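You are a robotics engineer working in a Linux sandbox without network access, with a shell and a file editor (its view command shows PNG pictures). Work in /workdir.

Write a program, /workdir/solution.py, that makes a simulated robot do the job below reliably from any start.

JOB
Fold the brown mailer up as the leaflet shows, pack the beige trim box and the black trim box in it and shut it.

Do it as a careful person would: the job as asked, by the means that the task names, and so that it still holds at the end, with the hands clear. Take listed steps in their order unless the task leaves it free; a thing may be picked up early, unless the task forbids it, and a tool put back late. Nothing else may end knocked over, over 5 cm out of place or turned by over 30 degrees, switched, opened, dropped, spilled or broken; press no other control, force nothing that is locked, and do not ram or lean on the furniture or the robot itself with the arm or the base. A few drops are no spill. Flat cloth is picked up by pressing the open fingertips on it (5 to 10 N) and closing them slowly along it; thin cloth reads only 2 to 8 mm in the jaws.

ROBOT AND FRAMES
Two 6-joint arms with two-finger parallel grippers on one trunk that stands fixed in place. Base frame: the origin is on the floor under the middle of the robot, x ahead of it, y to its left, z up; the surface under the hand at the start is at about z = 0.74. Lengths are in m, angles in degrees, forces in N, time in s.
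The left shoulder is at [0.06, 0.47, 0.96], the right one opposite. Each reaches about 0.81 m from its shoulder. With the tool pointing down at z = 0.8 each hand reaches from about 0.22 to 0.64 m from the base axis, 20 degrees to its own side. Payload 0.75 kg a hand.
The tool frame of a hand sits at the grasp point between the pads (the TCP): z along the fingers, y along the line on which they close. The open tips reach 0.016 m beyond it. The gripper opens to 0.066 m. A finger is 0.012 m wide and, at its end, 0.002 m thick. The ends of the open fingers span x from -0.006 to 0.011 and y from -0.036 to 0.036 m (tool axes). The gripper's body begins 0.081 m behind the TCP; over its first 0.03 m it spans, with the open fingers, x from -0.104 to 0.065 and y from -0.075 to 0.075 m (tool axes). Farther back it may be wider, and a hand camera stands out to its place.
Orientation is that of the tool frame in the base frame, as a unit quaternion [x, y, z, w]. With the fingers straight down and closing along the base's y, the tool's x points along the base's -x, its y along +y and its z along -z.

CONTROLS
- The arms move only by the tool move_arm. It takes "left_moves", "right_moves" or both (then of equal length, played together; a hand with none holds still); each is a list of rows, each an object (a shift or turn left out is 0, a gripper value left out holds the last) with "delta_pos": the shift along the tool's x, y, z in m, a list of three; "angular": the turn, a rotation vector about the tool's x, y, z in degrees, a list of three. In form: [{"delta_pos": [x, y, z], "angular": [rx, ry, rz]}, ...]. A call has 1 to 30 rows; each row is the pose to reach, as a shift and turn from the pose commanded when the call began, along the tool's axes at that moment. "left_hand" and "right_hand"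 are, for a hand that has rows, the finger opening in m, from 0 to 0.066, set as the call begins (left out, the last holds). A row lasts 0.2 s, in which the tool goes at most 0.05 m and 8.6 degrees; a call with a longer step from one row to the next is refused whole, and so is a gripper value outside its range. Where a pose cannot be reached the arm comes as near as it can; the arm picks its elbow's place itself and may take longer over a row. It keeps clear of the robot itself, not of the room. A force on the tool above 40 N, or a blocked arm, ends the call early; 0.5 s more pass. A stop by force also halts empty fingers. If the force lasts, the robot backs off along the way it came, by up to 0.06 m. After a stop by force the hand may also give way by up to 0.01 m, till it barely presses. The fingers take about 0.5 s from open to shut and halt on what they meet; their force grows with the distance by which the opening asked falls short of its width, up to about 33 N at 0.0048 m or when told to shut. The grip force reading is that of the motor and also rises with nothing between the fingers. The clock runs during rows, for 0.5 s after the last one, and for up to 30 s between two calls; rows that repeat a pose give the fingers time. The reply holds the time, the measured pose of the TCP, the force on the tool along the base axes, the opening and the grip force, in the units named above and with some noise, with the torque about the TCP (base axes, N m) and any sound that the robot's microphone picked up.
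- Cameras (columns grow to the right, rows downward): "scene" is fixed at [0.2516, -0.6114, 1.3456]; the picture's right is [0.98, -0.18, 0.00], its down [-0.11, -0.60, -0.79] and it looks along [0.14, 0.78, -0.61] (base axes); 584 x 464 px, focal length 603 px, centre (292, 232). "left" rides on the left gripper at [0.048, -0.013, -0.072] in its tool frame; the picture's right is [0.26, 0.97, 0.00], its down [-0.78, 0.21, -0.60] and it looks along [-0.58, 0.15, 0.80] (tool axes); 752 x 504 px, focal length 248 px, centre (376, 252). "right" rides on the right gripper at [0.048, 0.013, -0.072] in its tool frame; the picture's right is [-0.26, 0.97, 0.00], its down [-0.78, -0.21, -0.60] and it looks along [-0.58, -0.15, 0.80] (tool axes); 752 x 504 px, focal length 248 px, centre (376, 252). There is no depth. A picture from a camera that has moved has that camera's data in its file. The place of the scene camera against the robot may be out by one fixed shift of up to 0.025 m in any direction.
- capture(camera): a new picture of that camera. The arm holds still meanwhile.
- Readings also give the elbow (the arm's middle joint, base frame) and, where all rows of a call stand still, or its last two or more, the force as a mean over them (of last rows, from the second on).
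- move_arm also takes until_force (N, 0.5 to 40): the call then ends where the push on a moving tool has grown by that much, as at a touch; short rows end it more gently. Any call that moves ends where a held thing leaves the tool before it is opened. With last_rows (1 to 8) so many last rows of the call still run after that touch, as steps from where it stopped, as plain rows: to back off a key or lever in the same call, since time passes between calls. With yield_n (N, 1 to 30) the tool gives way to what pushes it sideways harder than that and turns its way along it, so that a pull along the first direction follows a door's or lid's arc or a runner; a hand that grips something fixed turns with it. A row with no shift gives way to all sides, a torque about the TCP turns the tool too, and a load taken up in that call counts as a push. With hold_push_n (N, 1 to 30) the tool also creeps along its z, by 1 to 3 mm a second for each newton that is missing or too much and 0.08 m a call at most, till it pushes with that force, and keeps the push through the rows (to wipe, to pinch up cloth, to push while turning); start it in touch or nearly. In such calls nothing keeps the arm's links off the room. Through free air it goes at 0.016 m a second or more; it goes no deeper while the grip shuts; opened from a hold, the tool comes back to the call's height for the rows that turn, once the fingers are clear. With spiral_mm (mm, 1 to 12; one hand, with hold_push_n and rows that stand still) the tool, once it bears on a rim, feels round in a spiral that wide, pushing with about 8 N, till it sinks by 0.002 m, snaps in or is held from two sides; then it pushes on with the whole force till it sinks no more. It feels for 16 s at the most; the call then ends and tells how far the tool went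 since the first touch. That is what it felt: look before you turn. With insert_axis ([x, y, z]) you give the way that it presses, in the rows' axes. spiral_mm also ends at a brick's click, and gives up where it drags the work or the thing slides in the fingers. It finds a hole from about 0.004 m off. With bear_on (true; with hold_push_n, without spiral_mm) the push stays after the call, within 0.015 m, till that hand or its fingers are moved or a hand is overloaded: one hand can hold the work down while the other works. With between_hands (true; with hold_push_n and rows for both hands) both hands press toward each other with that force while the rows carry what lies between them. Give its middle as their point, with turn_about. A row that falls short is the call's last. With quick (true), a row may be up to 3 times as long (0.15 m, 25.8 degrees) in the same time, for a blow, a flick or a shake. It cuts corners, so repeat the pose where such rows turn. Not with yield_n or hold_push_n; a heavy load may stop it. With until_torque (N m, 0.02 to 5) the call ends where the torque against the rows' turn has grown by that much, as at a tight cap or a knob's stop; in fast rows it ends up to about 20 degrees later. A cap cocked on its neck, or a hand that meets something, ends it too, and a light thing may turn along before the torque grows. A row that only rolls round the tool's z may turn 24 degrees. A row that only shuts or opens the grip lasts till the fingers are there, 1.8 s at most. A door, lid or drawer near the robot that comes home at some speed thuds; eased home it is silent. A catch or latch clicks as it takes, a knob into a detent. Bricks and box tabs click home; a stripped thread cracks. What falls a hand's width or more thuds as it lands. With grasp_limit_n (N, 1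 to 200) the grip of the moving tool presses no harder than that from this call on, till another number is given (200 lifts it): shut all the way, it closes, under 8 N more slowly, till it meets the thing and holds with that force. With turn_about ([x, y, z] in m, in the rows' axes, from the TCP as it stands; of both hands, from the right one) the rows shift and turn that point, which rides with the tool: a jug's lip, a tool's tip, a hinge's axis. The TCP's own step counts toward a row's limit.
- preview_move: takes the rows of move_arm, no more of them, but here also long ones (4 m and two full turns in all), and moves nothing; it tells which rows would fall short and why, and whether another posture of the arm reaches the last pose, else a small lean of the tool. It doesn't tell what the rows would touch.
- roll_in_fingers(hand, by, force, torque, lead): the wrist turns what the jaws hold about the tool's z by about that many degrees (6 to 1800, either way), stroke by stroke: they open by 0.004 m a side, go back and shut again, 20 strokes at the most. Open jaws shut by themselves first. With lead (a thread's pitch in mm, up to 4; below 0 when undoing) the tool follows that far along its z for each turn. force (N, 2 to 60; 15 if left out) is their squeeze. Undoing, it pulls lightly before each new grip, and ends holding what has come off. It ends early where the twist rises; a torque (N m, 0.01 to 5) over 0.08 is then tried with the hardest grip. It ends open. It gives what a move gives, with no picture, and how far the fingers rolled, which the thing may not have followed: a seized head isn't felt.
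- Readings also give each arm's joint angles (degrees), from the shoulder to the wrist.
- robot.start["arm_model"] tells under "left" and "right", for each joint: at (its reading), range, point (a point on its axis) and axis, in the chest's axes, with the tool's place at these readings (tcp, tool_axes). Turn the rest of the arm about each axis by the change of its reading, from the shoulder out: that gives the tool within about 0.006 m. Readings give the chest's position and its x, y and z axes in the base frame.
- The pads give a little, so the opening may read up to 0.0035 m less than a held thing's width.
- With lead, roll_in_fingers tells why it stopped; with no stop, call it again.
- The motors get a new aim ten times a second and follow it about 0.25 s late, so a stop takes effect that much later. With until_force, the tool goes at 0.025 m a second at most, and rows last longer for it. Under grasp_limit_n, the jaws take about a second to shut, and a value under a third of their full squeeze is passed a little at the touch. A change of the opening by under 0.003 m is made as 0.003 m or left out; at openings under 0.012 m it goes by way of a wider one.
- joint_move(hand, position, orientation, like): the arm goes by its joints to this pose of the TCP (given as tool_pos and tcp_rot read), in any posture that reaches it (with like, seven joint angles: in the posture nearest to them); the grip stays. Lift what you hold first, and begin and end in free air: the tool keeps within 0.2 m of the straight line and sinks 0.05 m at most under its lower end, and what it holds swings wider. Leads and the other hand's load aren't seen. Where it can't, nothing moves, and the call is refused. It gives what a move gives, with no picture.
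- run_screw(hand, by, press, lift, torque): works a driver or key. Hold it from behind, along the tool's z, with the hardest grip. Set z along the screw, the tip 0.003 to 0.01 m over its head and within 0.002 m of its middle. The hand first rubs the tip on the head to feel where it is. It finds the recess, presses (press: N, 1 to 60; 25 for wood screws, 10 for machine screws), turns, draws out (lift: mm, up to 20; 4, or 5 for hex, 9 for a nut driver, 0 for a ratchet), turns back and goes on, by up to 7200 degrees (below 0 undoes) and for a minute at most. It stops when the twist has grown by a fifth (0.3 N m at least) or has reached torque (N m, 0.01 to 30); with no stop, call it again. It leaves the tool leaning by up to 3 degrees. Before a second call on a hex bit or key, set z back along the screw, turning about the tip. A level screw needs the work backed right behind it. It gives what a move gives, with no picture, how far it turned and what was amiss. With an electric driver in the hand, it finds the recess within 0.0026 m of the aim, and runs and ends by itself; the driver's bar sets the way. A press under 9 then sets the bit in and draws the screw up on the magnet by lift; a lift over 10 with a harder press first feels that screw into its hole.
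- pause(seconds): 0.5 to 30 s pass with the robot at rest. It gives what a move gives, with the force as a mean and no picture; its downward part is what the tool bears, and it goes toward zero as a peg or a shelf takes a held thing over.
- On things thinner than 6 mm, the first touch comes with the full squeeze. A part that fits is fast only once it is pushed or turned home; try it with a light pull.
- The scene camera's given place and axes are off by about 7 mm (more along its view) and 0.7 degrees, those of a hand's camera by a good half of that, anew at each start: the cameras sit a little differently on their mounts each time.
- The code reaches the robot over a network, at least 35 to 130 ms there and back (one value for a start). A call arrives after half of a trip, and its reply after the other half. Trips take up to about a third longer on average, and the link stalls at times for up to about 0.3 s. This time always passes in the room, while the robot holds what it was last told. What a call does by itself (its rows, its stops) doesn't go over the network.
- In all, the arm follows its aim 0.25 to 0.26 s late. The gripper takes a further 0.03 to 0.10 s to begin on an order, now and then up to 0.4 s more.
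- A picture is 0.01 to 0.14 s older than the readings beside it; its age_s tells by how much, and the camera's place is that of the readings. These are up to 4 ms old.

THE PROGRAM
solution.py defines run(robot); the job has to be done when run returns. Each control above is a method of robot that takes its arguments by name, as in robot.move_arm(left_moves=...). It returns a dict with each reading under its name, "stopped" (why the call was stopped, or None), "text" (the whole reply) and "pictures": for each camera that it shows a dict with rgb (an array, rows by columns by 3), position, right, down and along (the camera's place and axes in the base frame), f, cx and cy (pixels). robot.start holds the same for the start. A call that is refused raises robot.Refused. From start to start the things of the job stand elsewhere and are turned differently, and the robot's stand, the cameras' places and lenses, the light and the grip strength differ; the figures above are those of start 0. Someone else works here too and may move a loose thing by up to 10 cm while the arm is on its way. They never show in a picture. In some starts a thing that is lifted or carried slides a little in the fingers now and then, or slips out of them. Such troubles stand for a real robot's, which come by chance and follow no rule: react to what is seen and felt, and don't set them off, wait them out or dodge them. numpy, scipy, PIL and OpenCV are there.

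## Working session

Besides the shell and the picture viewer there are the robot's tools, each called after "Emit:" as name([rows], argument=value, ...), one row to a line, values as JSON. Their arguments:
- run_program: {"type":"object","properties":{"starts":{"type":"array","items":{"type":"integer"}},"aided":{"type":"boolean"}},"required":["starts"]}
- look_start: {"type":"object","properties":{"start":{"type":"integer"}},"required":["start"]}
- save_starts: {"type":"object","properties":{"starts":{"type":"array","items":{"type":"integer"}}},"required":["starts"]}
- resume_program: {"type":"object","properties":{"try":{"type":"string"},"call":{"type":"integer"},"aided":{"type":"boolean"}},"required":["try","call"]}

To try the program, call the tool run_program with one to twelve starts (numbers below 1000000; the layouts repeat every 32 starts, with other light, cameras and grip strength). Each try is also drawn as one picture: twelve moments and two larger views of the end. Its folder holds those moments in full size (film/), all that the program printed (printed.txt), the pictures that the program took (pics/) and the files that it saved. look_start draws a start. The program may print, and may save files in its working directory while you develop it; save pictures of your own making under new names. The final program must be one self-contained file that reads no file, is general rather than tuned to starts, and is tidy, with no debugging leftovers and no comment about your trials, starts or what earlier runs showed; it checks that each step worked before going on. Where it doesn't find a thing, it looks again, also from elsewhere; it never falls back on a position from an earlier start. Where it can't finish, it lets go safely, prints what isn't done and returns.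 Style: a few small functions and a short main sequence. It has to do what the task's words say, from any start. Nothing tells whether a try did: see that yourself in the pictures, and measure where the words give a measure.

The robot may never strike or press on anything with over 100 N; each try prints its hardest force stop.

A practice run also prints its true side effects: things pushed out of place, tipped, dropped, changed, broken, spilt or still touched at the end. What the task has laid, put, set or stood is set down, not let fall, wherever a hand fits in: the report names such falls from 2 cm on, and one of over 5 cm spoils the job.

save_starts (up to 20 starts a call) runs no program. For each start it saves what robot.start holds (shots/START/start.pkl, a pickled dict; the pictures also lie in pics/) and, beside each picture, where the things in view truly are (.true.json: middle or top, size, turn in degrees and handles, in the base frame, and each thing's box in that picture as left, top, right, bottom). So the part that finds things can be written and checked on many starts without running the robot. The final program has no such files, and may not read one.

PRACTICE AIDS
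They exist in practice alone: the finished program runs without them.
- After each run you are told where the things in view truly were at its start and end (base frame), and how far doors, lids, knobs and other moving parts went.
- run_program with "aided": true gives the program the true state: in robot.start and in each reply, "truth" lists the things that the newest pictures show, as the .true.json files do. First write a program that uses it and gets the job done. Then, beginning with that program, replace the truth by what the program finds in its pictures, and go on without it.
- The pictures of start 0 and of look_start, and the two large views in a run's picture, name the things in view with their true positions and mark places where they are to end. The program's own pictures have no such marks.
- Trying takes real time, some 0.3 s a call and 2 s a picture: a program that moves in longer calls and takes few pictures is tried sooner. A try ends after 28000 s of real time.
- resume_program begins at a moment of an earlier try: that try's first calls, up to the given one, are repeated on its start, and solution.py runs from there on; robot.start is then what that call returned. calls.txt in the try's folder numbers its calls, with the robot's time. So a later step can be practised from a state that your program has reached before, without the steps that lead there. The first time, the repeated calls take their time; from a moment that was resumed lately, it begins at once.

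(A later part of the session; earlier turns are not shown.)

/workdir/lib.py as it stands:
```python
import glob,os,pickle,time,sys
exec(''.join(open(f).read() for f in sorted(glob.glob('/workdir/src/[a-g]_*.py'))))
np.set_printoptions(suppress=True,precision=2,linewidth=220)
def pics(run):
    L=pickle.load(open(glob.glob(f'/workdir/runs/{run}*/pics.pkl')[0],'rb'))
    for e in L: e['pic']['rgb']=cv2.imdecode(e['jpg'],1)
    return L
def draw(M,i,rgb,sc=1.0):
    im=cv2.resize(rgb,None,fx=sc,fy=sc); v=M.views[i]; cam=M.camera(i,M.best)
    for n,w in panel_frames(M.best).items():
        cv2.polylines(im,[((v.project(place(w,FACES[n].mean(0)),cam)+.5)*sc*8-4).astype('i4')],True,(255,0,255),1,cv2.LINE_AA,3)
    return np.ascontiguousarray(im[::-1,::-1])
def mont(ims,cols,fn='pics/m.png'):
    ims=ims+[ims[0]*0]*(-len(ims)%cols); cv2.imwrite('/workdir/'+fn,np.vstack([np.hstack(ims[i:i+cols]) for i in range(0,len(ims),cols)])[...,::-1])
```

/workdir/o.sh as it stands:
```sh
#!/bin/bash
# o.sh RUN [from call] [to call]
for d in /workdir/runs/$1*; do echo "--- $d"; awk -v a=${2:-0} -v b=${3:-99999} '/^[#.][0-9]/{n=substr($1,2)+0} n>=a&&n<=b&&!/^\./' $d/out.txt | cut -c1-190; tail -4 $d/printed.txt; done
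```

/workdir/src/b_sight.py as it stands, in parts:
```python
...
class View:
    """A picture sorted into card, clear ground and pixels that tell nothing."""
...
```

Emit:
run_program(starts=[8,16,1,2], aided=true)

```text
start 8: the program ran to its end; ended at 905 s after 452 calls; force stops 0; side effects: none; picture: runs/113_start8/film.png
truly, at the start (base frame, m): brown mailer middle [0.422, 0.2, 0.741], turned -85.0 degrees; trim box middle [0.629, -0.15, 0.75], turned -124.0 degrees; brown mailer inside top [0.426, 0.2, 0.743], turned -85.0 degrees; trim box middle [0.507, -0.065, 0.75], turned 72.0 degrees; brown mailer left outer wall middle [0.412, 0.32, 0.741], turned to -0.0 degrees (shut 90.0, open 0.0); brown mailer left wall top middle [0.41, 0.354, 0.741], turned to 0.0 degrees (shut 90.0, open 0.0); brown mailer left back ear middle [0.497, 0.315, 0.741], turned to 0.0 degrees (shut 90.0, open 0.0); brown mailer left inner wall middle [0.407, 0.388, 0.741], turned to 0.0 degrees (shut 90.0, open 0.0); brown mailer left front ear middle [0.329, 0.302, 0.741], turned to -0.0 degrees (shut 90.0, open 0.0); brown mailer back wall middle [0.507, 0.207, 0.741], turned to -0.0 degrees (shut 90.0, open 0.0); brown mailer front wall middle [0.337, 0.193, 0.741], turned to 0.0 degrees (shut 90.0, open 0.0); brown mailer left lid wing middle [0.583, 0.314, 0.741], turned to 0.0 degrees (shut 90.0, open 0.0); brown mailer lid middle [0.591, 0.214, 0.741], turned to -0.0 degrees (shut 90.0, open 0.0); brown mailer right back ear middle [0.515, 0.098, 0.741], turned to 0.0 degrees (shut 90.0, open 0.0); brown mailer right outer wall middle [0.432, 0.08, 0.741], turned to -0.0 degrees (shut 90.0, open 0.0); medium strap bundle middle [0.69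, -0.54, 0.978], turned -2.0 degrees
truly, at the end (base frame, m): brown mailer middle [0.353, 0.073, 0.741], turned -90.0 degrees; trim box middle [0.354, -0.222, 0.75], turned -92.0 degrees; brown mailer inside top [0.357, 0.073, 0.743], turned -90.0 degrees; trim box middle [0.288, -0.219, 0.75], turned 90.0 degrees; brown mailer left lid wing middle [0.416, 0.173, 0.857], turned to 1.2 degrees (shut 90.0, open 0.0); brown mailer right lid wing middle [0.416, -0.027, 0.857], turned to 0.0 degrees (shut 90.0, open 0.0); brown mailer right inner wall middle [0.352, -0.115, 0.751], turned to 14.6 degrees (shut 90.0, open 0.0); brown mailer left front ear middle [0.321, 0.159, 0.773], turned to 88.5 degrees (shut 90.0, open 0.0); brown mailer left inner wall middle [0.354, 0.262, 0.742], turned to 0.4 degrees (shut 90.0, open 0.0); brown mailer right front ear middle [0.319, -0.009, 0.773], turned to 96.3 degrees (shut 90.0, open 0.0); brown mailer left wall top middle [0.354, 0.228, 0.742], turned to 0.3 degrees (shut 90.0, open 0.0); brown mailer right wall top middle [0.352, -0.082, 0.742], turned to 1.1 degrees (shut 90.0, open 0.0); brown mailer tuck flap middle [0.424, 0.073, 0.936], turned to 0.1 degrees (shut 90.0, open 0.0); brown mailer left back ear middle [0.386, 0.158, 0.773], turned to 90.8 degrees (shut 90.0, open 0.0); brown mailer left outer wall middle [0.353, 0.193, 0.742], turned to 0.1 degrees (shut 90.0, open 0.0); brown mailer right back ear middle [0.385, -0.01, 0.773], turned to 94.0 degrees (shut 90.0, open 0.0)
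truly, parts that move: brown mailer left outer wall turns from 90 (shut) to 0 (open) degrees: -0 at the start, -0 to 0.4 on the way, 0.1 at the end; brown mailer left wall top turns from 90 (shut) to 0 (open) degrees: 0 at the start, -0.1 to 1.1 on the way, 0.3 at the end; brown mailer left back ear turns from 90 (shut) to 0 (open) degrees: 0 at the start, -24.5 to 170.4 on the way, 90.8 at the end; brown mailer left inner wall turns from 90 (shut) to 0 (open) degrees: 0 at the start, 0 to 1.2 on the way, 0.4 at the end; brown mailer left front ear turns from 90 (shut) to 0 (open) degrees: -0 at the start, -21.1 to 164.2 on the way, 88.5 at the end; brown mailer back wall turns from 90 (shut) to 0 (open) degrees: -0 at the start, -0 to 146.7 on the way, 85.7 at the end; brown mailer front wall turns from 90 (shut) to 0 (open) degrees: 0 at the start, 0 to 143.7 on the way, 85.3 at the end; brown mailer left lid wing turns from 90 (shut) to 0 (open) degrees: 0 at the start, 0 to 1.2 on the way, 1.2 at the end

start 16: the program ran to its end; ended at 1377 s after 641 calls; force stops 0; side effects: none; picture: runs/113_start16/film.png
truly, at the start (base frame, m): brown mailer middle [0.264, 0.039, 0.741], turned -70.0 degrees; trim box middle [0.491, -0.092, 0.75], turned 123.0 degrees; brown mailer inside top [0.268, 0.04, 0.743], turned -70.0 degrees; trim box middle [0.456, -0.331, 0.75], turned 160.0 degrees; brown mailer back wall middle [0.344, 0.068, 0.741], turned to -0.0 degrees (shut 90.0, open 0.0); brown mailer lid middle [0.423, 0.097, 0.741], turned to -0.0 degrees (shut 90.0, open 0.0); brown mailer left back ear middle [0.306, 0.17, 0.741], turned to 0.0 degrees (shut 90.0, open 0.0); brown mailer right back ear middle [0.38, -0.034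, 0.741], turned to 0.0 degrees (shut 90.0, open 0.0); brown mailer right inner wall middle [0.329, -0.139, 0.741], turned to 0.0 degrees (shut 90.0, open 0.0); brown mailer left lid wing middle [0.389, 0.191, 0.741], turned to 0.0 degrees (shut 90.0, open 0.0); brown mailer right lid wing middle [0.458, 0.003, 0.741], turned to 0.0 degrees (shut 90.0, open 0.0); brown mailer left outer wall middle [0.223, 0.152, 0.741], turned to -0.0 degrees (shut 90.0, open 0.0); brown mailer right wall top middle [0.317, -0.106, 0.741], turned to 0.0 degrees (shut 90.0, open 0.0); brown mailer right outer wall middle [0.305, -0.074, 0.741], turned to -0.0 degrees (shut 90.0, open 0.0); brown mailer tuck flap middle [0.499, 0.124, 0.741], turned to -0.0 degrees (shut 90.0, open 0.0); brown mailer front wall middle [0.184, 0.01, 0.741], turned to 0.0 degrees (shut 90.0, open 0.0)
truly, at the end (base frame, m): brown mailer right wall top middle [0.374, -0.046, 0.805], turned to 88.9 degrees (shut 90.0, open 0.0); brown mailer left wall top middle [0.37, 0.124, 0.805], turned to 80.5 degrees (shut 90.0, open 0.0); brown mailer right outer wall middle [0.374, -0.049, 0.773], turned to 89.6 degrees (shut 90.0, open 0.0); brown mailer right inner wall middle [0.374, -0.043, 0.774], turned to 90.8 degrees (shut 90.0, open 0.0); brown mailer left outer wall middle [0.37, 0.128, 0.773], turned to 89.6 degrees (shut 90.0, open 0.0); brown mailer right lid wing middle [0.375, -0.034, 0.779], turned to 99.6 degrees (shut 90.0, open 0.0); brown mailer left inner wall middle [0.37, 0.12, 0.775], turned to 98.7 degrees (shut 90.0, open 0.0); brown mailer left lid wing middle [0.372, 0.114, 0.779], turned to 95.4 degrees (shut 90.0, open 0.0); brown mailer lid middle [0.372, 0.039, 0.802], turned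 to 91.4 degrees (shut 90.0, open 0.0); leather swatch middle [0.301, 0.44, 0.758], turned -90.0 degrees; leather swatch middle [0.223, 0.44, 0.758], turned -90.0 degrees; brown mailer front wall middle [0.318, 0.038, 0.773], turned to 89.3 degrees (shut 90.0, open 0.0); brown mailer tuck flap middle [0.321, 0.038, 0.772], turned to 88.2 degrees (shut 90.0, open 0.0); leather swatch middle [0.379, 0.44, 0.758], turned -90.0 degrees; swatch rest middle [0.34, 0.44, 0.748], turned -90.0 degrees; brown mailer back wall middle [0.425, 0.04, 0.773], turned to 91.1 degrees (shut 90.0, open 0.0)
truly, parts that move: brown mailer back wall turns from 90 (shut) to 0 (open) degrees: -0 at the start, -0 to 152.1 on the way, 91.1 at the end; brown mailer lid turns from 90 (shut) to 0 (open) degrees: -0 at the start, -7.3 to 91.4 on the way, 91.4 at the end; brown mailer left back ear turns from 90 (shut) to 0 (open) degrees: 0 at the start, -42.4 to 165.2 on the way, 89.5 at the end; brown mailer right back ear turns from 90 (shut) to 0 (open) degrees: 0 at the start, -42.5 to 163.5 on the way, 89.5 at the end; brown mailer right inner wall turns from 90 (shut) to 0 (open) degrees: 0 at the start, 0 to 110.8 on the way, 90.8 at the end; brown mailer left lid wing turns from 90 (shut) to 0 (open) degrees: 0 at the start, 0 to 172 on the way, 95.4 at the end; brown mailer right lid wing turns from 90 (shut) to 0 (open) degrees: 0 at the start, 0 to 172 on the way, 99.6 at the end; brown mailer left outer wall turns from 90 (shut) to 0 (open) degrees: -0 at the start, -0.1 to 90.6 on the way, 89.6 at the end

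start 1: the program ran to its end; ended at 290 s after 158 calls; force stops 0; side effects: ml box right roll is still touched; ml box right inner is still touched; picture: runs/113_start1/film.png
truly, at the start (base frame, m): brown mailer middle [0.408, 0.197, 0.741], turned -64.0 degrees; trim box middle [0.273, -0.027, 0.75], turned 86.0 degrees; brown mailer inside top [0.412, 0.199, 0.743], turned -64.0 degrees; trim box middle [0.45, -0.159, 0.75], turned 84.0 degrees; brown mailer left back ear middle [0.436, 0.331, 0.741], turned to 0.0 degrees (shut 90.0, open 0.0); brown mailer left lid wing middle [0.517, 0.361, 0.741], turned to 0.0 degrees (shut 90.0, open 0.0); brown mailer right front ear middle [0.379, 0.062, 0.741], turned to -0.0 degrees (shut 90.0, open 0.0); brown mailer left wall top middle [0.341, 0.336, 0.741], turned to 0.0 degrees (shut 90.0, open 0.0); brown mailer left outer wall middle [0.356, 0.305, 0.741], turned to -0.0 degrees (shut 90.0, open 0.0); brown mailer left inner wall middle [0.326, 0.367, 0.741], turned to 0.0 degrees (shut 90.0, open 0.0); brown mailer right inner wall middle [0.49, 0.026, 0.741], turned to 0.0 degrees (shut 90.0, open 0.0); brown mailer right wall top middle [0.475, 0.057, 0.741], turned to 0.0 degrees (shut 90.0, open 0.0); brown mailer back wall middle [0.485, 0.234, 0.741], turned to -0.0 degrees (shut 90.0, open 0.0); brown mailer right outer wall middle [0.46, 0.089, 0.741], turned to -0.0 degrees (shut 90.0, open 0.0); brown mailer lid middle [0.561, 0.27, 0.741], turned to -0.0 degrees (shut 90.0, open 0.0); brown mailer front wall middle [0.331, 0.16, 0.741], turned to 0.0 degrees (shut 90.0, open 0.0)
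truly, at the end (base frame, m): brown mailer middle [0.352, 0.148, 0.742], turned -89.0 degrees; trim box middle [0.285, -0.175, 0.75], turned 90.0 degrees; brown mailer inside top [0.356, 0.148, 0.743], turned -89.0 degrees; trim box middle [0.45, -0.159, 0.75], turned 84.0 degrees; brown mailer right inner wall middle [0.356, -0.041, 0.741], turned to -0.0 degrees (shut 90.0, open 0.0); brown mailer right wall top middle [0.356, -0.006, 0.741], turned to 0.1 degrees (shut 90.0, open 0.0); brown mailer right outer wall middle [0.355, 0.028, 0.741], turned to -0.0 degrees (shut 90.0, open 0.0); brown mailer right back ear middle [0.439, 0.042, 0.742], turned to 0.0 degrees (shut 90.0, open 0.0); brown mailer right front ear middle [0.27, 0.038, 0.742], turned to 0.0 degrees (shut 90.0, open 0.0); brown mailer right lid wing middle [0.524, 0.052, 0.742], turned to 0.0 degrees (shut 90.0, open 0.0); brown mailer back wall middle [0.438, 0.15, 0.742], turned to 0.0 degrees (shut 90.0, open 0.0); brown mailer front wall middle [0.267, 0.146, 0.742], turned to 0.0 degrees (shut 90.0, open 0.0); brown mailer lid middle [0.522, 0.152, 0.742], turned to -0.0 degrees (shut 90.0, open 0.0); brown mailer left inner wall middle [0.348, 0.337, 0.742], turned to -0.0 degrees (shut 90.0, open 0.0); brown mailer left wall top middle [0.349, 0.303, 0.742], turned to 0.2 degrees (shut 90.0, open 0.0); brown mailer left front ear middle [0.266, 0.255, 0.742], turned to 0.0 degrees (shut 90.0, open 0.0)
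truly, parts that move: brown mailer left back ear turns from 90 (shut) to 0 (open) degrees: 0 at the start, 0 to 0 on the way, 0 at the end; brown mailer left lid wing turns from 90 (shut) to 0 (open) degrees: 0 at the start, 0 to 0 on the way, 0 at the end; brown mailer right front ear turns from 90 (shut) to 0 (open) degrees: -0 at the start, -0 to -0 on the way, 0 at the end; brown mailer left wall top turns from 90 (shut) to 0 (open) degrees: 0 at the start, 0 to 0.2 on the way, 0.2 at the end; brown mailer left outer wall turns from 90 (shut) to 0 (open) degrees: -0 at the start, -0 to -0 on the way, -0 at the end; brown mailer left inner wall turns from 90 (shut) to 0 (open) degrees: 0 at the start, 0 to 0 on the way, -0 at the end; brown mailer right inner wall turns from 90 (shut) to 0 (open) degrees: 0 at the start, 0 to 0 on the way, -0 at the end; brown mailer right wall top turns from 90 (shut) to 0 (open) degrees: 0 at the start, 0 to 0.2 on the way, 0.1 at the end

start 2: the program ran to its end; ended at 486 s after 251 calls; force stops 1, the hardest at 40 N; side effects: ml box is still touched; ml box front is still touched; picture: runs/113_start2/film.png
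truly, at the start (base frame, m): brown mailer middle [0.251, 0.039, 0.741], turned -76.0 degrees; trim box middle [0.553, -0.153, 0.75], turned 59.0 degrees; brown mailer inside top [0.255, 0.04, 0.743], turned -76.0 degrees; trim box middle [0.429, -0.139, 0.75], turned -111.0 degrees; brown mailer left lid wing middle [0.391, 0.178, 0.741], turned to 0.0 degrees (shut 90.0, open 0.0); brown mailer left back ear middle [0.306, 0.165, 0.741], turned to 0.0 degrees (shut 90.0, open 0.0); brown mailer lid middle [0.415, 0.081, 0.741], turned to -0.0 degrees (shut 90.0, open 0.0); brown mailer back wall middle [0.334, 0.06, 0.741], turned to -0.0 degrees (shut 90.0, open 0.0); brown mailer tuck flap middle [0.493, 0.101, 0.741], turned to -0.0 degrees (shut 90.0, open 0.0); brown mailer left outer wall middle [0.221, 0.156, 0.741], turned to -0.0 degrees (shut 90.0, open 0.0); brown mailer left wall top middle [0.213, 0.189, 0.741], turned to 0.0 degrees (shut 90.0, open 0.0); brown mailer right inner wall middle [0.298, -0.144, 0.741], turned to 0.0 degrees (shut 90.0, open 0.0); brown mailer right lid wing middle [0.44, -0.016, 0.741], turned to 0.0 degrees (shut 90.0, open 0.0); brown mailer left inner wall middle [0.204, 0.223, 0.741], turned to 0.0 degrees (shut 90.0, open 0.0); brown mailer right wall top middle [0.289, -0.111, 0.741], turned to 0.0 degrees (shut 90.0, open 0.0); brown mailer right back ear middle [0.359, -0.045, 0.741], turned to 0.0 degrees (shut 90.0, open 0.0)
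truly, at the end (base frame, m): brown mailer middle [0.399, 0.038, 0.741], turned -101.0 degrees; trim box middle [0.359, -0.273, 0.75], turned 90.0 degrees; brown mailer inside top [0.403, 0.038, 0.743], turned -101.0 degrees; trim box middle [0.288, -0.271, 0.75], turned -90.0 degrees; brown mailer front wall middle [0.331, 0.052, 0.769], turned to 60.8 degrees (shut 90.0, open 0.0); brown mailer right outer wall middle [0.376, -0.079, 0.742], turned to 0.3 degrees (shut 90.0, open 0.0); brown mailer right front ear middle [0.311, -0.055, 0.768], turned to -0.8 degrees (shut 90.0, open 0.0); brown mailer back wall middle [0.476, 0.024, 0.761], turned to 38.5 degrees (shut 90.0, open 0.0); brown mailer right back ear middle [0.455, -0.083, 0.76], turned to 0.0 degrees (shut 90.0, open 0.0); brown mailer right wall top middle [0.37, -0.114, 0.742], turned to 1.0 degrees (shut 90.0, open 0.0); brown mailer left front ear middle [0.357, 0.157, 0.77], turned to 13.3 degrees (shut 90.0, open 0.0); brown mailer right inner wall middle [0.364, -0.146, 0.75], turned to 14.5 degrees (shut 90.0, open 0.0); brown mailer left outer wall middle [0.422, 0.156, 0.741], turned to -0.0 degrees (shut 90.0, open 0.0); brown mailer lid middle [0.541, 0.011, 0.813], turned to -1.1 degrees (shut 90.0, open 0.0); brown mailer right lid wing middle [0.523, -0.087, 0.813], turned to 0.0 degrees (shut 90.0, open 0.0); brown mailer left back ear middle [0.49, 0.13, 0.767], turned to 20.2 degrees (shut 90.0, open 0.0)
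truly, parts that move: brown mailer left lid wing turns from 90 (shut) to 0 (open) degrees: 0 at the start, 0 to 0.1 on the way, 0.1 at the end; brown mailer left back ear turns from 90 (shut) to 0 (open) degrees: 0 at the start, 0 to 43.2 on the way, 20.2 at the end; brown mailer lid turns from 90 (shut) to 0 (open) degrees: -0 at the start, -3.8 to -0 on the way, -1.1 at the end; brown mailer back wall turns from 90 (shut) to 0 (open) degrees: -0 at the start, -0 to 88.9 on the way, 38.5 at the end; brown mailer tuck flap turns from 90 (shut) to 0 (open) degrees: -0 at the start, -0 to -0 on the way, 0 at the end; brown mailer left outer wall turns from 90 (shut) to 0 (open) degrees: -0 at the start, -0.1 to 0.1 on the way, -0 at the end; brown mailer left wall top turns from 90 (shut) to 0 (open) degrees: 0 at the start, -0.1 to 0.1 on the way, -0.1 at the end; brown mailer right inner wall turns from 90 (shut) to 0 (open) degrees: 0 at the start, 0 to 35.6 on the way, 14.5 at the end
```

```bash
cd /workdir; ls -la --time-style=full-iso runs | tail -4; for s in 8 16 1 2; do echo "##### $s"; grep -E "^==|MISSED|calibration|edge" runs/113_start$s/out.txt | cut -c1-230; done
```

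```text
drwxr-xr-x   4 agent agent 4096 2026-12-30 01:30:09.612275764 +0000 113_start1
drwxr-xr-x   4 agent agent 4096 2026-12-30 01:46:44.656323334 +0000 113_start16
drwxr-xr-x   4 agent agent 4096 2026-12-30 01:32:29.660282459 +0000 113_start2
drwxr-xr-x   4 agent agent 4096 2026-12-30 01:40:01.260713879 +0000 113_start8
##### 8
calibration [12, 12] p90 1.8 gauge (-4.4 0.8 -0.1) (0.9 -0.1 -0.3 -2.8 1.9 -0.7 0.6 -5.7 -0.6) (-0.3 0.1 -0.1 1.5 0.7 5.9 -0.2 0.8 4.0)
edge -280
== 85 calibrated x=422 y=200 yaw=-85
== 187 <lambda> x=422 y=200 yaw=-85
== 205 drag(array([350., 100., -90.]),) x=366 y=104 yaw=-89
== 222 drag(array([350., 100., -90.]),) x=353 y=98 yaw=-91
== 267 <lambda> x=358 y=86 yaw=-91 bearL=16 fearL=8 innerR=15
== 286 lift_back x=358 y=85 yaw=-91 bearL=18 fearL=8 back=39 innerR=15
== 309 fold_front x=365 y=77 yaw=-90 bearL=18 back=37 front=85 fearR=-8 innerR=15
== 326 fold_back x=363 y=75 yaw=-90 bearL=-5 back=86 front=85 bearR=-10 fearR=-8 innerR=15
== 349 right ears x=360 y=75 yaw=-90 bearL=-5 back=67 front=88 bearR=94 fearR=96 innerR=15
== 381 left ears x=355 y=73 yaw=-90 bearL=99 fearL=95 back=66 front=87 bearR=94 fearR=96 innerR=15
== 389 stood x=355 y=73 yaw=-90 bearL=99 fearL=95 back=86 front=87 bearR=94 fearR=96 innerR=15
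== 452 left side x=353 y=73 yaw=-90 bearL=91 fearL=88 back=86 front=85 bearR=94 fearR=96 innerR=15
MISSED Missed('not locked')
== 452 end x=353 y=73 yaw=-90 bearL=91 fearL=88 back=86 front=85 bearR=94 fearR=96 innerR=15
##### 16
calibration [7, 10] p90 1.9 gauge (4.6 -2.0 -0.4) (0.9 0.2 -0.1 -1.2 -2.0 2.0 -3.4 -0.1 5.2) (-0.4 -0.1 -0.2 0.1 0.2 -2.6 -2.9 -0.3 1.3)
edge -430
== 168 calibrated x=264 y=39 yaw=-70
== 200 <lambda> x=264 y=39 yaw=-70
== 217 drag(array([350.,  60., -90.]),) x=328 y=59 yaw=-83
== 234 drag(array([350.,  60., -90.]),) x=338 y=59 yaw=-87
== 276 <lambda> x=343 y=55 yaw=-87 bearL=19 innerR=14 innerL=17 fearL=20
== 295 lift_back x=343 y=54 yaw=-87 back=41 bearL=21 innerR=14 innerL=17 fearL=20
== 316 fold_front x=345 y=52 yaw=-88 back=40 bearL=21 innerR=14 front=84 innerL=17 fearR=-6
== 335 fold_back x=344 y=53 yaw=-87 back=90 bearL=-18 bearR=-19 innerR=14 front=79 innerL=17 fearR=-6
== 361 right ears x=336 y=52 yaw=-88 back=73 bearL=-18 bearR=95 innerR=14 front=88 innerL=17 fearR=96
== 395 left ears x=331 y=52 yaw=-87 back=68 bearL=96 bearR=95 innerR=14 front=88 innerL=17 fearR=96 fearL=96
== 403 stood x=331 y=52 yaw=-87 back=90 bearL=96 bearR=95 innerR=14 front=88 innerL=17 fearR=96 fearL=96
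== 439 left side x=331 y=51 yaw=-87 back=89 bearL=90 bearR=94 innerR=14 outerL=90 front=89 innerL=99 topL=80 fearR=96 fearL=90
== 486 right side x=331 y=52 yaw=-86 back=89 bearL=90 bearR=90 innerR=98 outerL=90 topR=81 outerR=90 front=90 innerL=99 topL=80 fearR=90 fearL=90
== 502 slide((375, 35, -90),) x=367 y=39 yaw=-89 back=90 bearL=90 bearR=90 innerR=98 outerL=90 topR=81 outerR=90 front=91 innerL=99 topL=80 fearR=90 fearL=90
== 563 pack x=367 y=39 yaw=-89 back=90 bearL=90 bearR=90 innerR=98 outerL=90 topR=81 outerR=90 front=91 innerL=99 topL=80 fearR=90 fearL=90
== 585 right wing x=370 y=41 yaw=-89 back=90 bearL=90 bearR=90 innerR=98 wingR=100 outerL=90 topR=81 outerR=90 front=91 innerL=99 topL=80 fearR=90 fearL=90
== 609 left wing x=370 y=40 yaw=-88 back=90 bearL=90 bearR=90 innerR=98 wingL=95 wingR=100 outerL=90 topR=81 outerR=90 front=90 innerL=99 topL=80 fearR=90 fearL=90
== 622 tuck x=372 y=39 yaw=-89 back=90 bearL=90 bearR=90 innerR=92 wingL=95 wingR=100 outerL=90 topR=88 outerR=90 tuck=51 front=90 innerL=99 topL=80 fearR=90 fearL=90
== 641 end x=372 y=39 yaw=-89 back=91 lid=91 bearL=90 bearR=90 innerR=91 wingL=95 wingR=100 outerL=90 topR=89 outerR=90 tuck=88 front=89 innerL=99 topL=80 fearR=90 fearL=90
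##### 1
calibration [12, 12] p90 2.0 gauge (0.4 0.2 -0.2) (1.0 0.0 0.0 -3.0 -0.1 -0.9 0.6 0.0 0.4) (0.6 0.2 -0.6 -1.5 0.7 1.1 -7.0 -3.5 6.4)
edge -230
== 84 calibrated x=408 y=197 yaw=-64
== 117 <lambda> x=408 y=197 yaw=-64
== 135 drag(array([350., 150., -90.]),) x=372 y=146 yaw=-83
== 153 drag(array([350., 150., -90.]),) x=352 y=149 yaw=-89
MISSED Missed('the right hand cannot reach')
== 158 end x=352 y=148 yaw=-89
##### 2
calibration [12, 11] p90 2.3 gauge (2.8 -2.9 -0.1) (0.8 -0.4 0.3 -0.1 -2.3 2.1 -5.5 -0.9 -5.8) (-0.6 0.0 0.0 -0.1 0.9 -0.9 0.3 -2.5 0.0)
edge -330
== 86 calibrated x=251 y=39 yaw=-76
== 154 <lambda> x=251 y=39 yaw=-76
== 174 drag(array([350.,  60., -90.]),) x=347 y=57 yaw=-87
== 216 <lambda> x=354 y=52 yaw=-87 bearL=19 innerR=14 innerL=16 fearL=20
== 236 lift_back x=354 y=51 yaw=-87 bearL=20 back=41 innerR=14 innerL=16 fearL=20
MISSED Missed('stopped in row 18 (right hand): the force on the tool passed its limit at 40 N (the readings are from after the stop); the commanded pose is now the measured one')
== 251 end x=399 y=38 yaw=-101 bearL=20 back=38 innerR=14 innerL=16 front=61 fearL=13
```

```bash
cd /workdir; ./o.sh 113_start1/ 150 160 2>/dev/null | head -20; awk '/^[#.][0-9]/{n=substr($1,2)+0} n>=222&&n<=267&&!/^\./' runs/113_start8/out.txt | cut -c1-170; echo;  awk '/^[#.][0-9]/{n=substr($1,2)+0} n>=236&&n<=267&&!/^\./' runs/113_start2/out.txt | cut -c1-200
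```

```text
--- /workdir/runs/113_start1/calls.txt
--- /workdir/runs/113_start1/film
--- /workdir/runs/113_start1/film.png
--- /workdir/runs/113_start1/out.txt
--- /workdir/runs/113_start1/pics
--- /workdir/runs/113_start1/pics.pkl
--- /workdir/runs/113_start1/printed.txt
--- /workdir/runs/113_start1/solution.py
--- /workdir/runs/113_start1/states.pkl
#222 look share 0.99 n 714 (349 99 -91) err (0.1 0.5 0.1) 
== 222 drag(array([350., 100., -90.]),) x=353 y=98 yaw=-91
#226 bear_on<prick_up r (171 -1 1) e(-1 -1 0) F(0 -1 6) 
#227 bear_on<prick_up r (172 -1 1) e(-1 -1 0) F(-2 0 25) 
#228 jaws<prick_up r (171 -2 0) e(-1 -2 -1) F(-1 -1 26) g61.7 y=97
#229 prick_up r (158 -1 2) e(0 -1 0) F(10 -6 28) g58.1 innerR=36
#231 prick_up r (155 2 7) e(-3 2 3) F(-16 10 -4) y=101 innerR=15
#232 prick_up r (158 1 46) e(-1 1 -1) F(-8 5 -4) 
#237 bear_on<prick_up l (-171 3 7) e(1 3 6) F(-3 -2 18) 
#238 bear_on<prick_up l (-172 2 6) e(0 2 -1) F(4 7 20) g65.1 
#239 jaws<prick_up l (-191 2 5) e(-19 2 -3) F(-10 4 32) g16.3 y=97
#240 prick_up l (-193 2 0) e(-12 2 -7) F(-12 -3 17) 
#242 prick_up l (-181 2 10) e(1 2 1) F(-2 -1 -4) g20.0 y=81
#243 prick_up l (-181 1 53) e(0 1 1) F(5 6 -3) g20.0 
#246 bear_on<prick_up l (-88 -80 4) e(1 0 3) F(-6 -7 12) x=357 y=79
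#247 bear_on<prick_up l (-88 -79 4) e(1 1 0) F(3 1 21) 
#248 jaws<prick_up l (-85 -80 4) e(4 0 0) F(5 1 18) g44.3 y=85
#249 prick_up l (-77 -79 7) e(6 1 3) F(-5 -4 25) g43.9 fearL=37
#251 prick_up l (-78 -80 7) e(5 0 1) F(2 2 -4) g47.8 fearL=7
#252 prick_up l (-83 -78 49) e(0 2 0) F(5 4 -4) g48.0 
#256 bear_on<prick_up l (-86 83 5) e(3 1 4) F(-5 -10 8) 
#257 bear_on<prick_up l (-86 84 4) e(3 2 -1) F(3 4 20) x=359 y=83
#258 jaws<prick_up l (-82 83 4) e(6 1 0) F(2 2 18) g50.8 y=87
#259 prick_up l (-74 83 4) e(6 1 -1) F(6 5 20) g46.9 bearL=38
#261 prick_up l (-76 83 8) e(4 1 1) F(6 5 -4) g54.9 bearL=16
#262 prick_up l (-81 83 51) e(-1 1 1) F(6 8 -3) g54.9 
#267 look share 0.99 n 694 (355 87 -91) err (1.2 0.3 0.2) 
== 267 <lambda> x=358 y=86 yaw=-91 bearL=16 fearL=8 innerR=15

#236 look share 0.87 n 630 (358 47 -88) err (0.7 -0.7 -0.6) 
== 236 lift_back x=354 y=51 yaw=-87 bearL=20 back=41 innerR=14 innerL=16 fearL=20
#242 bear_on<press r (46 21 3) e(1 1 2) F(2 -1 8) 
#243 bear_on<press r (46 22 3) e(1 2 0) F(-4 3 25) 
#245 slip_under<fold_front l (-110 -95 4) e(0 0 -1) F(-4 -3 5) g63.8  | rail/innerL:0
#246 slip_under<fold_front l (-79 -100 1) e(-5 -4 -6) F(-9 -2 -10) g64.7 y=50 front=7 fearL=31
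#247 fold_front<do l (-81 -67 32) e(-9 -4 -13) F(-7 -7 -12) g64.9 x=359 outerR=2 front=67 fearL=41
#248 fold_front<do l (-32 -110 6) e(-12 -2 -10) F(-14 -7 4) g64.9 x=356 y=44 yaw=-85 outerR=0 front=52 | trunk:3
#249 fold_front<do l (-21 -48 37) e(-1 -29 9) F(4 4 -6) g63.8 stopped in row 18 (right hand): the force on the tool passed its limit at 40 N (the readings are from after the stop); the commanded pose 
MISSED Missed('stopped in row 18 (right hand): the force on the tool passed its limit at 40 N (the readings are from after the stop); the commanded pose is now the measured one')
== 251 end x=399 y=38 yaw=-101 bearL=20 back=38 innerR=14 innerL=16 front=61 fearL=13
```

```bash
cd /workdir; cat > o.sh <<'E'
#!/bin/bash
# o.sh RUN [from call] [to call]
for d in /workdir/runs/$1 /workdir/runs/$1_*; do [ -d $d ] || continue; echo "--- $d"; awk -v a=${2:-0} -v b=${3:-99999} '/^[#.][0-9]/{n=substr($1,2)+0} n>=a&&n<=b&&!/^\./' $d/out.txt | cut -c1-${W:-170}; tail -4 $d/printed.txt; done
E
./o.sh 113_start16 277 335; ./o.sh 113_start8 287 310; ./o.sh 113_start2 217 235
```

```text
--- /workdir/runs/113_start16
#281 bear_on<press r (9 -10 6) e(-1 0 4) F(1 -1 7) 
#282 bear_on<press r (9 -8 6) e(-1 2 0) F(-2 1 23) 
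#284 slip_under<lift_back l (-110 95 5) e(0 0 0) F(-2 -6 5) 
#285 slip_under<lift_back l (-82 100 2) e(-8 4 -5) F(-9 -4 -6) back=7 bearL=30
#286 lift_back<do l (-80 57 41) e(-5 7 0) F(-1 8 3) back=89 lid=-4 bearL=21
#288 lift_back<do l (-166 86 30) e(-1 2 0) F(1 6 -7) back=41
#289 lift<lift_back r (12 -10 100) e(1 -1 0) F(-1 0 -5) lid=-1
#295 look share 0.85 n 611 (348 52 -88) err (0.5 0.0 -0.4) 
== 295 lift_back x=343 y=54 yaw=-87 back=41 bearL=21 innerR=14 innerL=17 fearL=20
#299 bear_on<press r (43 22 4) e(-2 2 3) F(4 -4 4) 
#300 bear_on<press r (44 22 4) e(-1 2 0) F(-5 3 23) 
#302 slip_under<fold_front l (-110 -95 5) e(0 0 0) F(-4 -3 3)  | rail/innerL:0
#303 slip_under<fold_front l (-78 -100 2) e(-4 -4 -5) F(-10 -3 -9) x=341 y=53 front=7 fearL=32
#304 fold_front<do l (-80 -68 35) e(-8 -5 -10) F(-5 -6 -12) x=343 front=84 fearL=37
#305 fold_front<do l (-26 -112 11) e(-6 -4 -5) F(-7 -5 3) yaw=-85 front=65 fearL=25 | trunk:-7
#306 fold_front<do l (-20 -26 29) e(0 -7 0) F(-11 -12 13) x=345 yaw=-88 front=141 fearR=-10 fearL=-10
#307 pause front=143 fearR=-18 fearL=-20
#308 fold_front<do l (-21 -79 38) e(-1 0 0) F(3 2 1) front=93 fearR=-6 fearL=-2
#309 fold_front<do l (-60 -88 88) e(0 0 -2) F(5 3 -4) front=84
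#316 look share 0.89 n 727 (350 50 -88) err (0.4 -0.3 0.4) 
== 316 fold_front x=345 y=52 yaw=-88 back=40 bearL=21 innerR=14 front=84 innerL=17 fearR=-6
#321 bear_on<press r (143 2 6) e(-3 2 5) F(6 -5 8) 
#322 bear_on<press r (143 3 6) e(-3 3 -1) F(-5 2 20) 
#324 fold_back<do l (-28 -28 147) e(2 0 5) F(-5 -6 3) back=115 lid=13 bearR=-2 outerR=2 tilt=2
#325 fold_back<do l (-24 -38 120) e(1 2 2) F(-6 -4 1) back=126 lid=9
#326 fold_back<do l (-17 12 40) e(3 -1 18) F(-8 1 24) back=142 lid=2 bearL=-8 bearR=-8 outerR=-0 tilt=0
#327 pause back=152 lid=-1 bearL=-42 bearR=-42 front=80
#328 fold_back<do l (-170 133 175) e(0 0 0) F(1 9 -4) back=90 lid=2 bearL=-18 bearR=-19
#335 look share 0.83 n 720 (349 51 -88) err (0.1 0.0 -0.5) 
== 335 fold_back x=344 y=53 yaw=-87 back=90 bearL=-18 bearR=-19 innerR=14 front=79 innerL=17 fearR=-6
--- /workdir/runs/113_start8
#292 bear_on<press r (44 20 3) e(-1 0 2) F(6 -5 3) 
#293 bear_on<press r (45 20 1) e(0 0 -2) F(-9 4 21) 
#295 slip_under<fold_front l (-110 -93 6) e(0 2 1) F(-4 -4 4) fearL=20
#296 slip_under<fold_front l (-78 -98 3) e(-4 -2 -4) F(-11 -4 -9) x=355 y=83 yaw=-89 fearL=29 front=8
#297 fold_front<do l (-81 -70 34) e(-9 -7 -11) F(-8 -8 -14) x=363 yaw=-93 fearL=39 front=54 outerR=4 tilt=4
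#298 fold_front<do l (-34 -112 6) e(-14 -4 -10) F(-17 -9 3) H(2 0 30) x=358 y=74 yaw=-86 fearL=43 back=37 front=46 outerR=0 tilt=0
#299 fold_front<do l (-20 -24 29) e(0 -5 1) F(-9 -12 11) x=365 y=76 yaw=-90 fearL=-13 front=142 fearR=-12
#300 pause fearL=-21 front=144 fearR=-20
#301 fold_front<do l (-20 -78 40) e(0 1 2) F(4 5 -2) fearL=-2 front=92 fearR=-8
#302 fold_front<do l (-61 -87 91) e(-1 1 1) F(5 5 -4) front=85
#309 look share 0.94 n 757 (361 78 -90) err (0.9 0.3 0.2) 
== 309 fold_front x=365 y=77 yaw=-90 bearL=18 back=37 front=85 fearR=-8 innerR=15
--- /workdir/runs/113_start2
#220 bear_on<press r (9 -7 6) e(-1 3 4) F(9 -4 7) 
#221 bear_on<press r (9 -8 4) e(-1 2 -1) F(-4 4 21) 
#225 slip_under<lift_back l (-110 95 4) e(0 0 -1) F(-4 -6 4) g63.8 
#226 slip_under<lift_back l (-82 98 3) e(-8 2 -4) F(-9 -3 -6) g64.9 bearL=30 back=6
#227 lift_back<do l (-80 59 42) e(-5 9 1) F(1 8 0) g64.9 bearL=20 lid=-4 back=89
#229 lift_back<do l (-168 86 30) e(-3 1 0) F(2 6 -6) g63.8 back=41
#230 lift<lift_back r (11 -9 101) e(0 -1 1) F(0 0 -4) lid=-1
```

View /workdir/runs/113_start2/film.png

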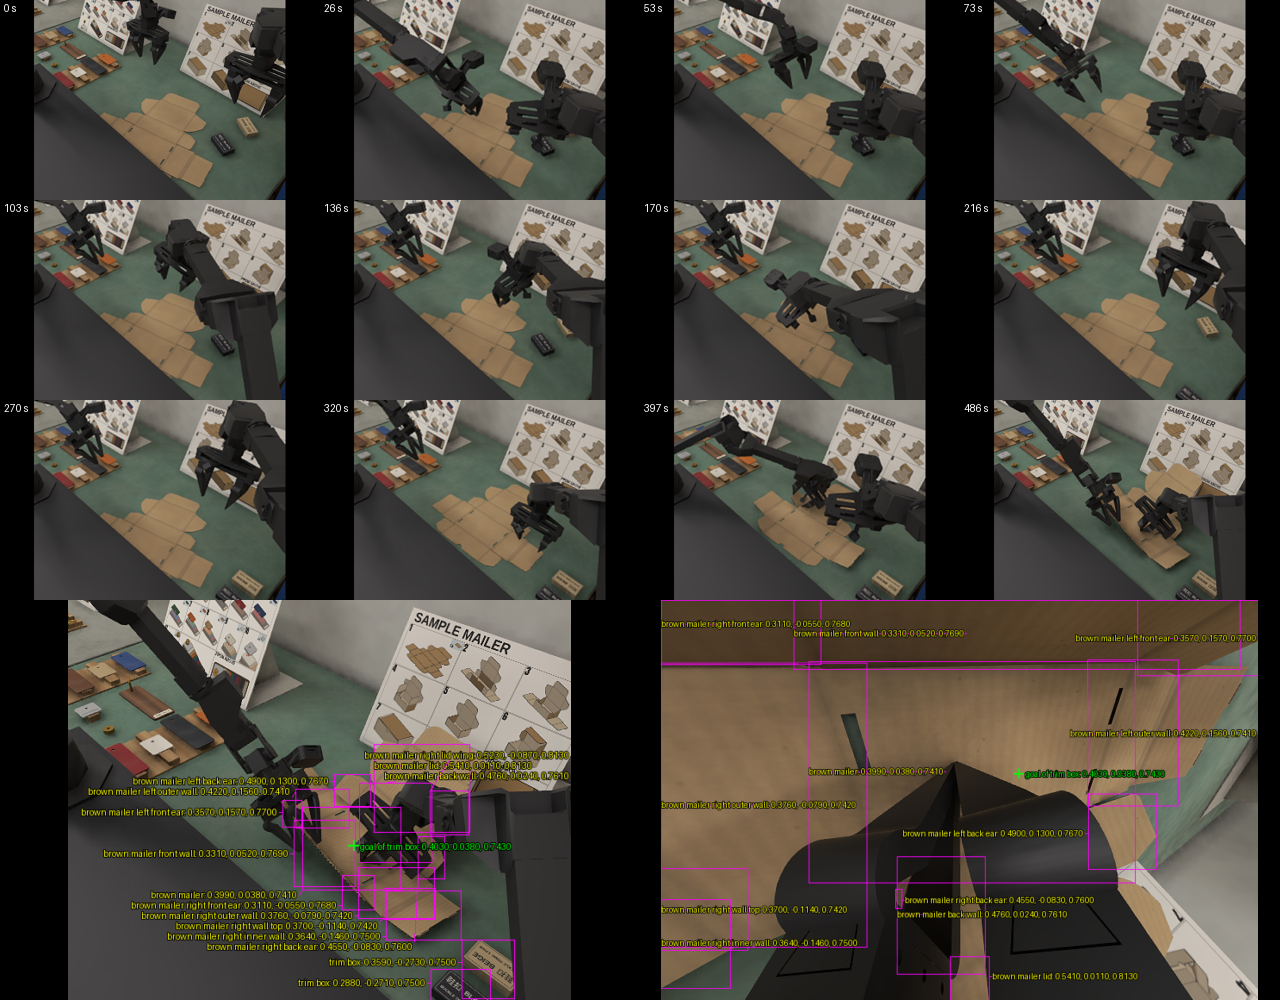

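```bash
cd /workdir; cat > t11.py <<'E'
from lib import *
sel=[]
for r,ks in (('113_start8',(0,1)),('113_start1',(0,1)),('113_start16',(-2,-1))):
    L=[e for e in pics(r) if 'survey' in e['who']]
    print(r,[(e['n']) for e in L])
    sel+=[L[k] for k in ks]
mont([np.ascontiguousarray(e['pic']['rgb'][::-1,::-1]) for e in sel],2)
E
python3 t11.py; grep -h -i "click" runs/113_start16/out.txt | cut -c1-260; grep -h "boxes\|plan" runs/113_start8/out.txt | cut -c1-120 | uniq -f1
```

```text
113_start8 [89, 92, 106, 109, 127, 130, 141, 144, 157, 160, 179, 182]
113_start1 [88, 91, 109, 112]
113_start16 [172, 175, 192, 195, 506, 509, 531, 534, 555, 558]
#425 lock_side l (-87 -5 18) e(3 -2 2) F(1 0 23) g9.0 heard: click, click innerL=100 topL=80
#473 lock_side r (87 -4 19) e(-3 -1 3) F(1 -1 22) g9.2 heard: click, click innerR=99 topR=81
#92 boxes (629 -150 750 -124 0) (507 -65 750 72 0)
#92 plan -100 (503 -64 -18) 13 0
#109 boxes (629 -150 750 -124 0) (446 -100 750 72 0)
#109 plan 25 (442 -99 162) 13 0
#112 boxes (629 -150 750 -124 0) (446 -100 750 72 0)
#130 boxes (629 -150 750 -124 0) (288 -219 750 90 0)
#130 plan -100 (625 -149 -214) 13 0
#144 boxes (559 -147 750 -124 0) (288 -219 750 90 0)
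#144 plan -100 (555 -146 -214) 13 0
#160 boxes (493 -141 750 -124 0) (288 -219 750 90 0)
#160 plan 22 (489 -140 -214) 13 10
#163 boxes (493 -141 750 -124 0) (288 -219 750 90 0)
#182 boxes (354 -222 750 -92 0) (288 -219 750 90 0)
```

View /workdir/pics/m.png

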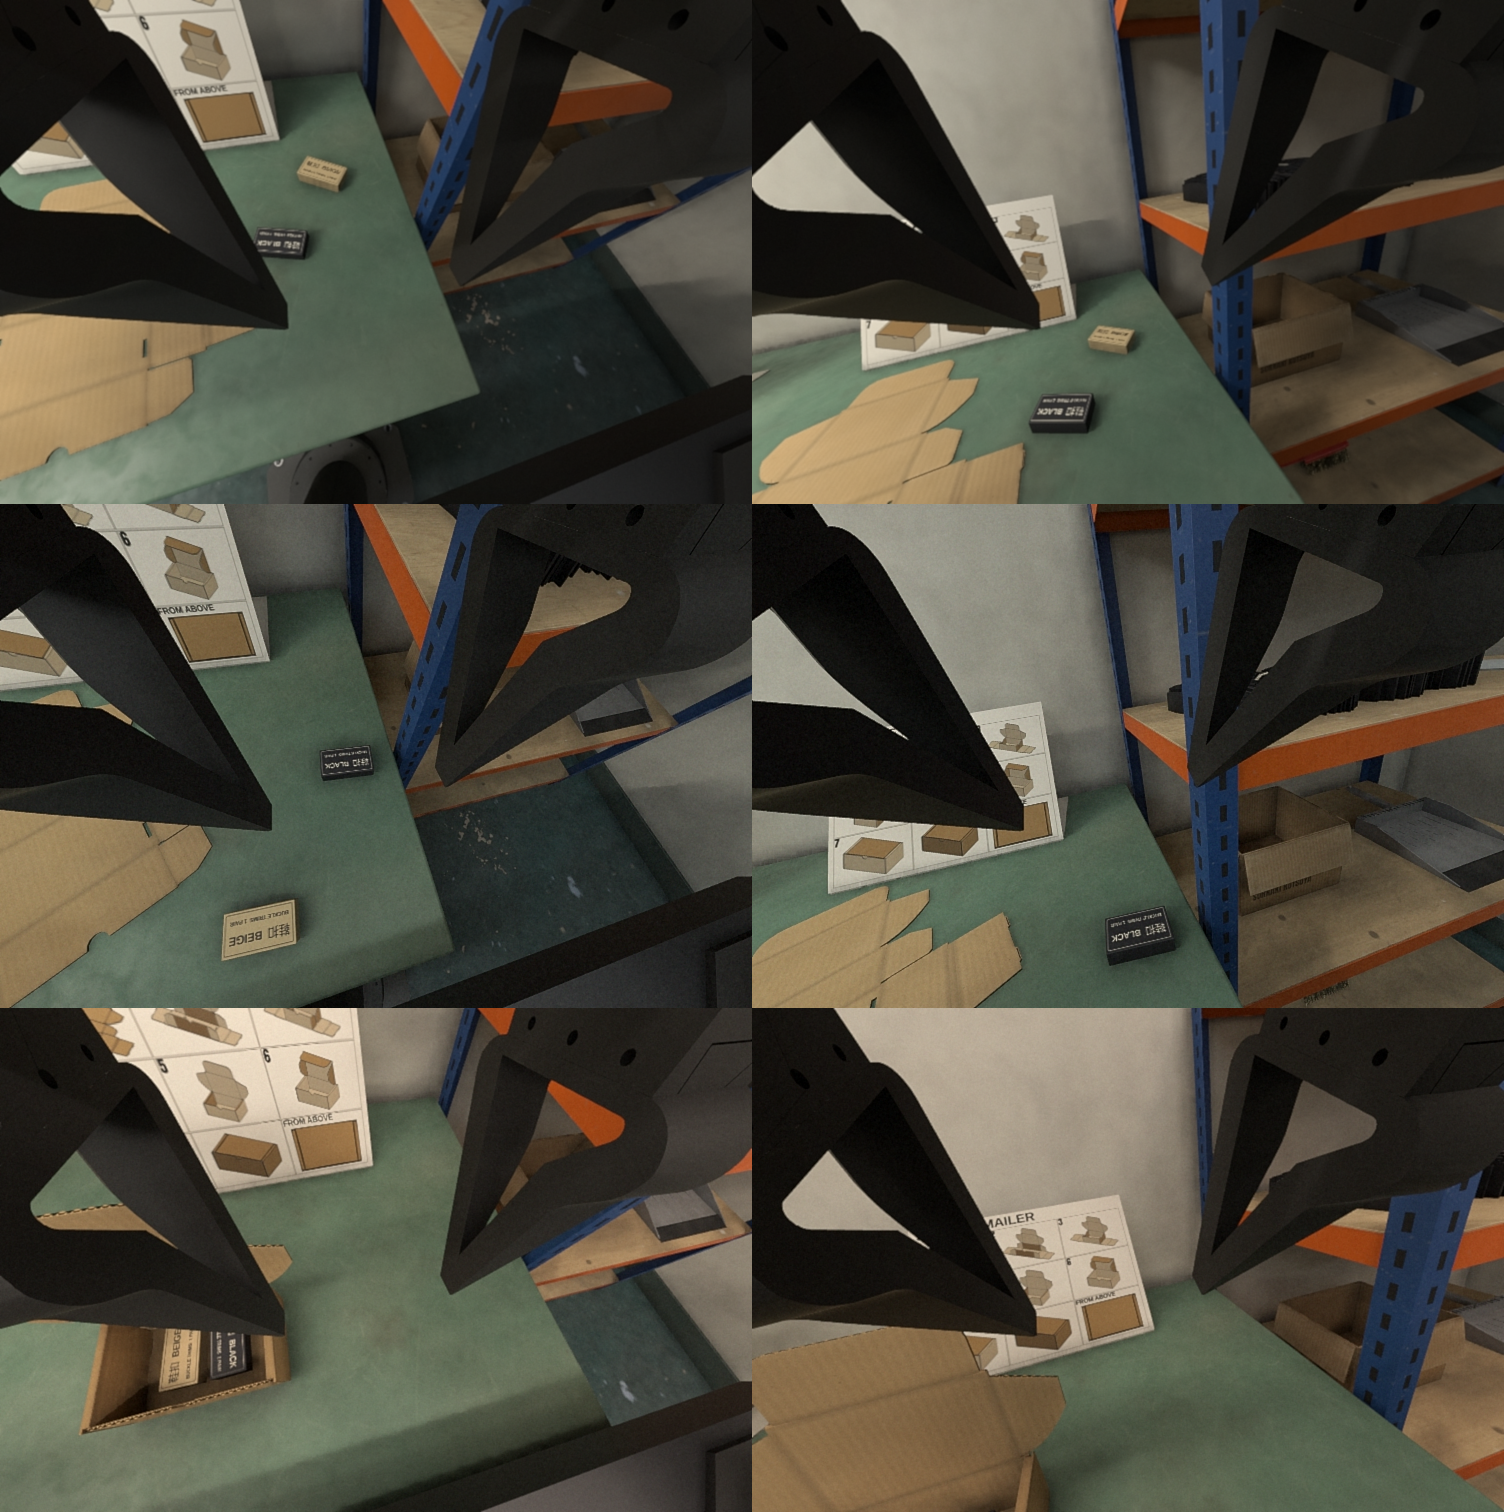

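```bash
cd /workdir; cat > t14.py <<'E'
from lib import *
ims=[]
for r in ('113_start8','113_start1','113_start16','113_start2'):
    L=[e for e in pics(r) if e['h']=='right' and e['n']<90]
    V=[View(e['pic'],e['camera']) for e in L]
    a=np.mean([(v.clear|v.card)&(v.shade>np.median(v.shade[v.table])-0.5) for v in V],axis=0)
    sp=[e for e in pics(r) if 'spot' in e['who']][0]
    print(r,len(V),[int(np.exp(np.median(v.shade[v.table]))) for v in V])
    m=(a>0.2)
    ims+=[cv2.resize(np.dstack([a*255,a*255,m*255]).astype('u1')[::-1,::-1],None,fx=.5,fy=.5),cv2.resize(sp['pic']['rgb'][::-1,::-1],None,fx=.5,fy=.5)]
mont(ims,4)
E
python3 t14.py
```

```text
113_start8 14 [110, 108, 88, 107, 94, 108, 99, 121, 95, 100, 119, 117, 91, 97]
113_start1 14 [112, 93, 91, 104, 99, 116, 107, 109, 98, 105, 120, 106, 98, 91]
113_start16 13 [121, 104, 108, 119, 123, 134, 121, 119, 105, 100, 114, 141, 109]
113_start2 13 [105, 107, 114, 107, 107, 120, 104, 120, 94, 101, 101, 121, 103]
```

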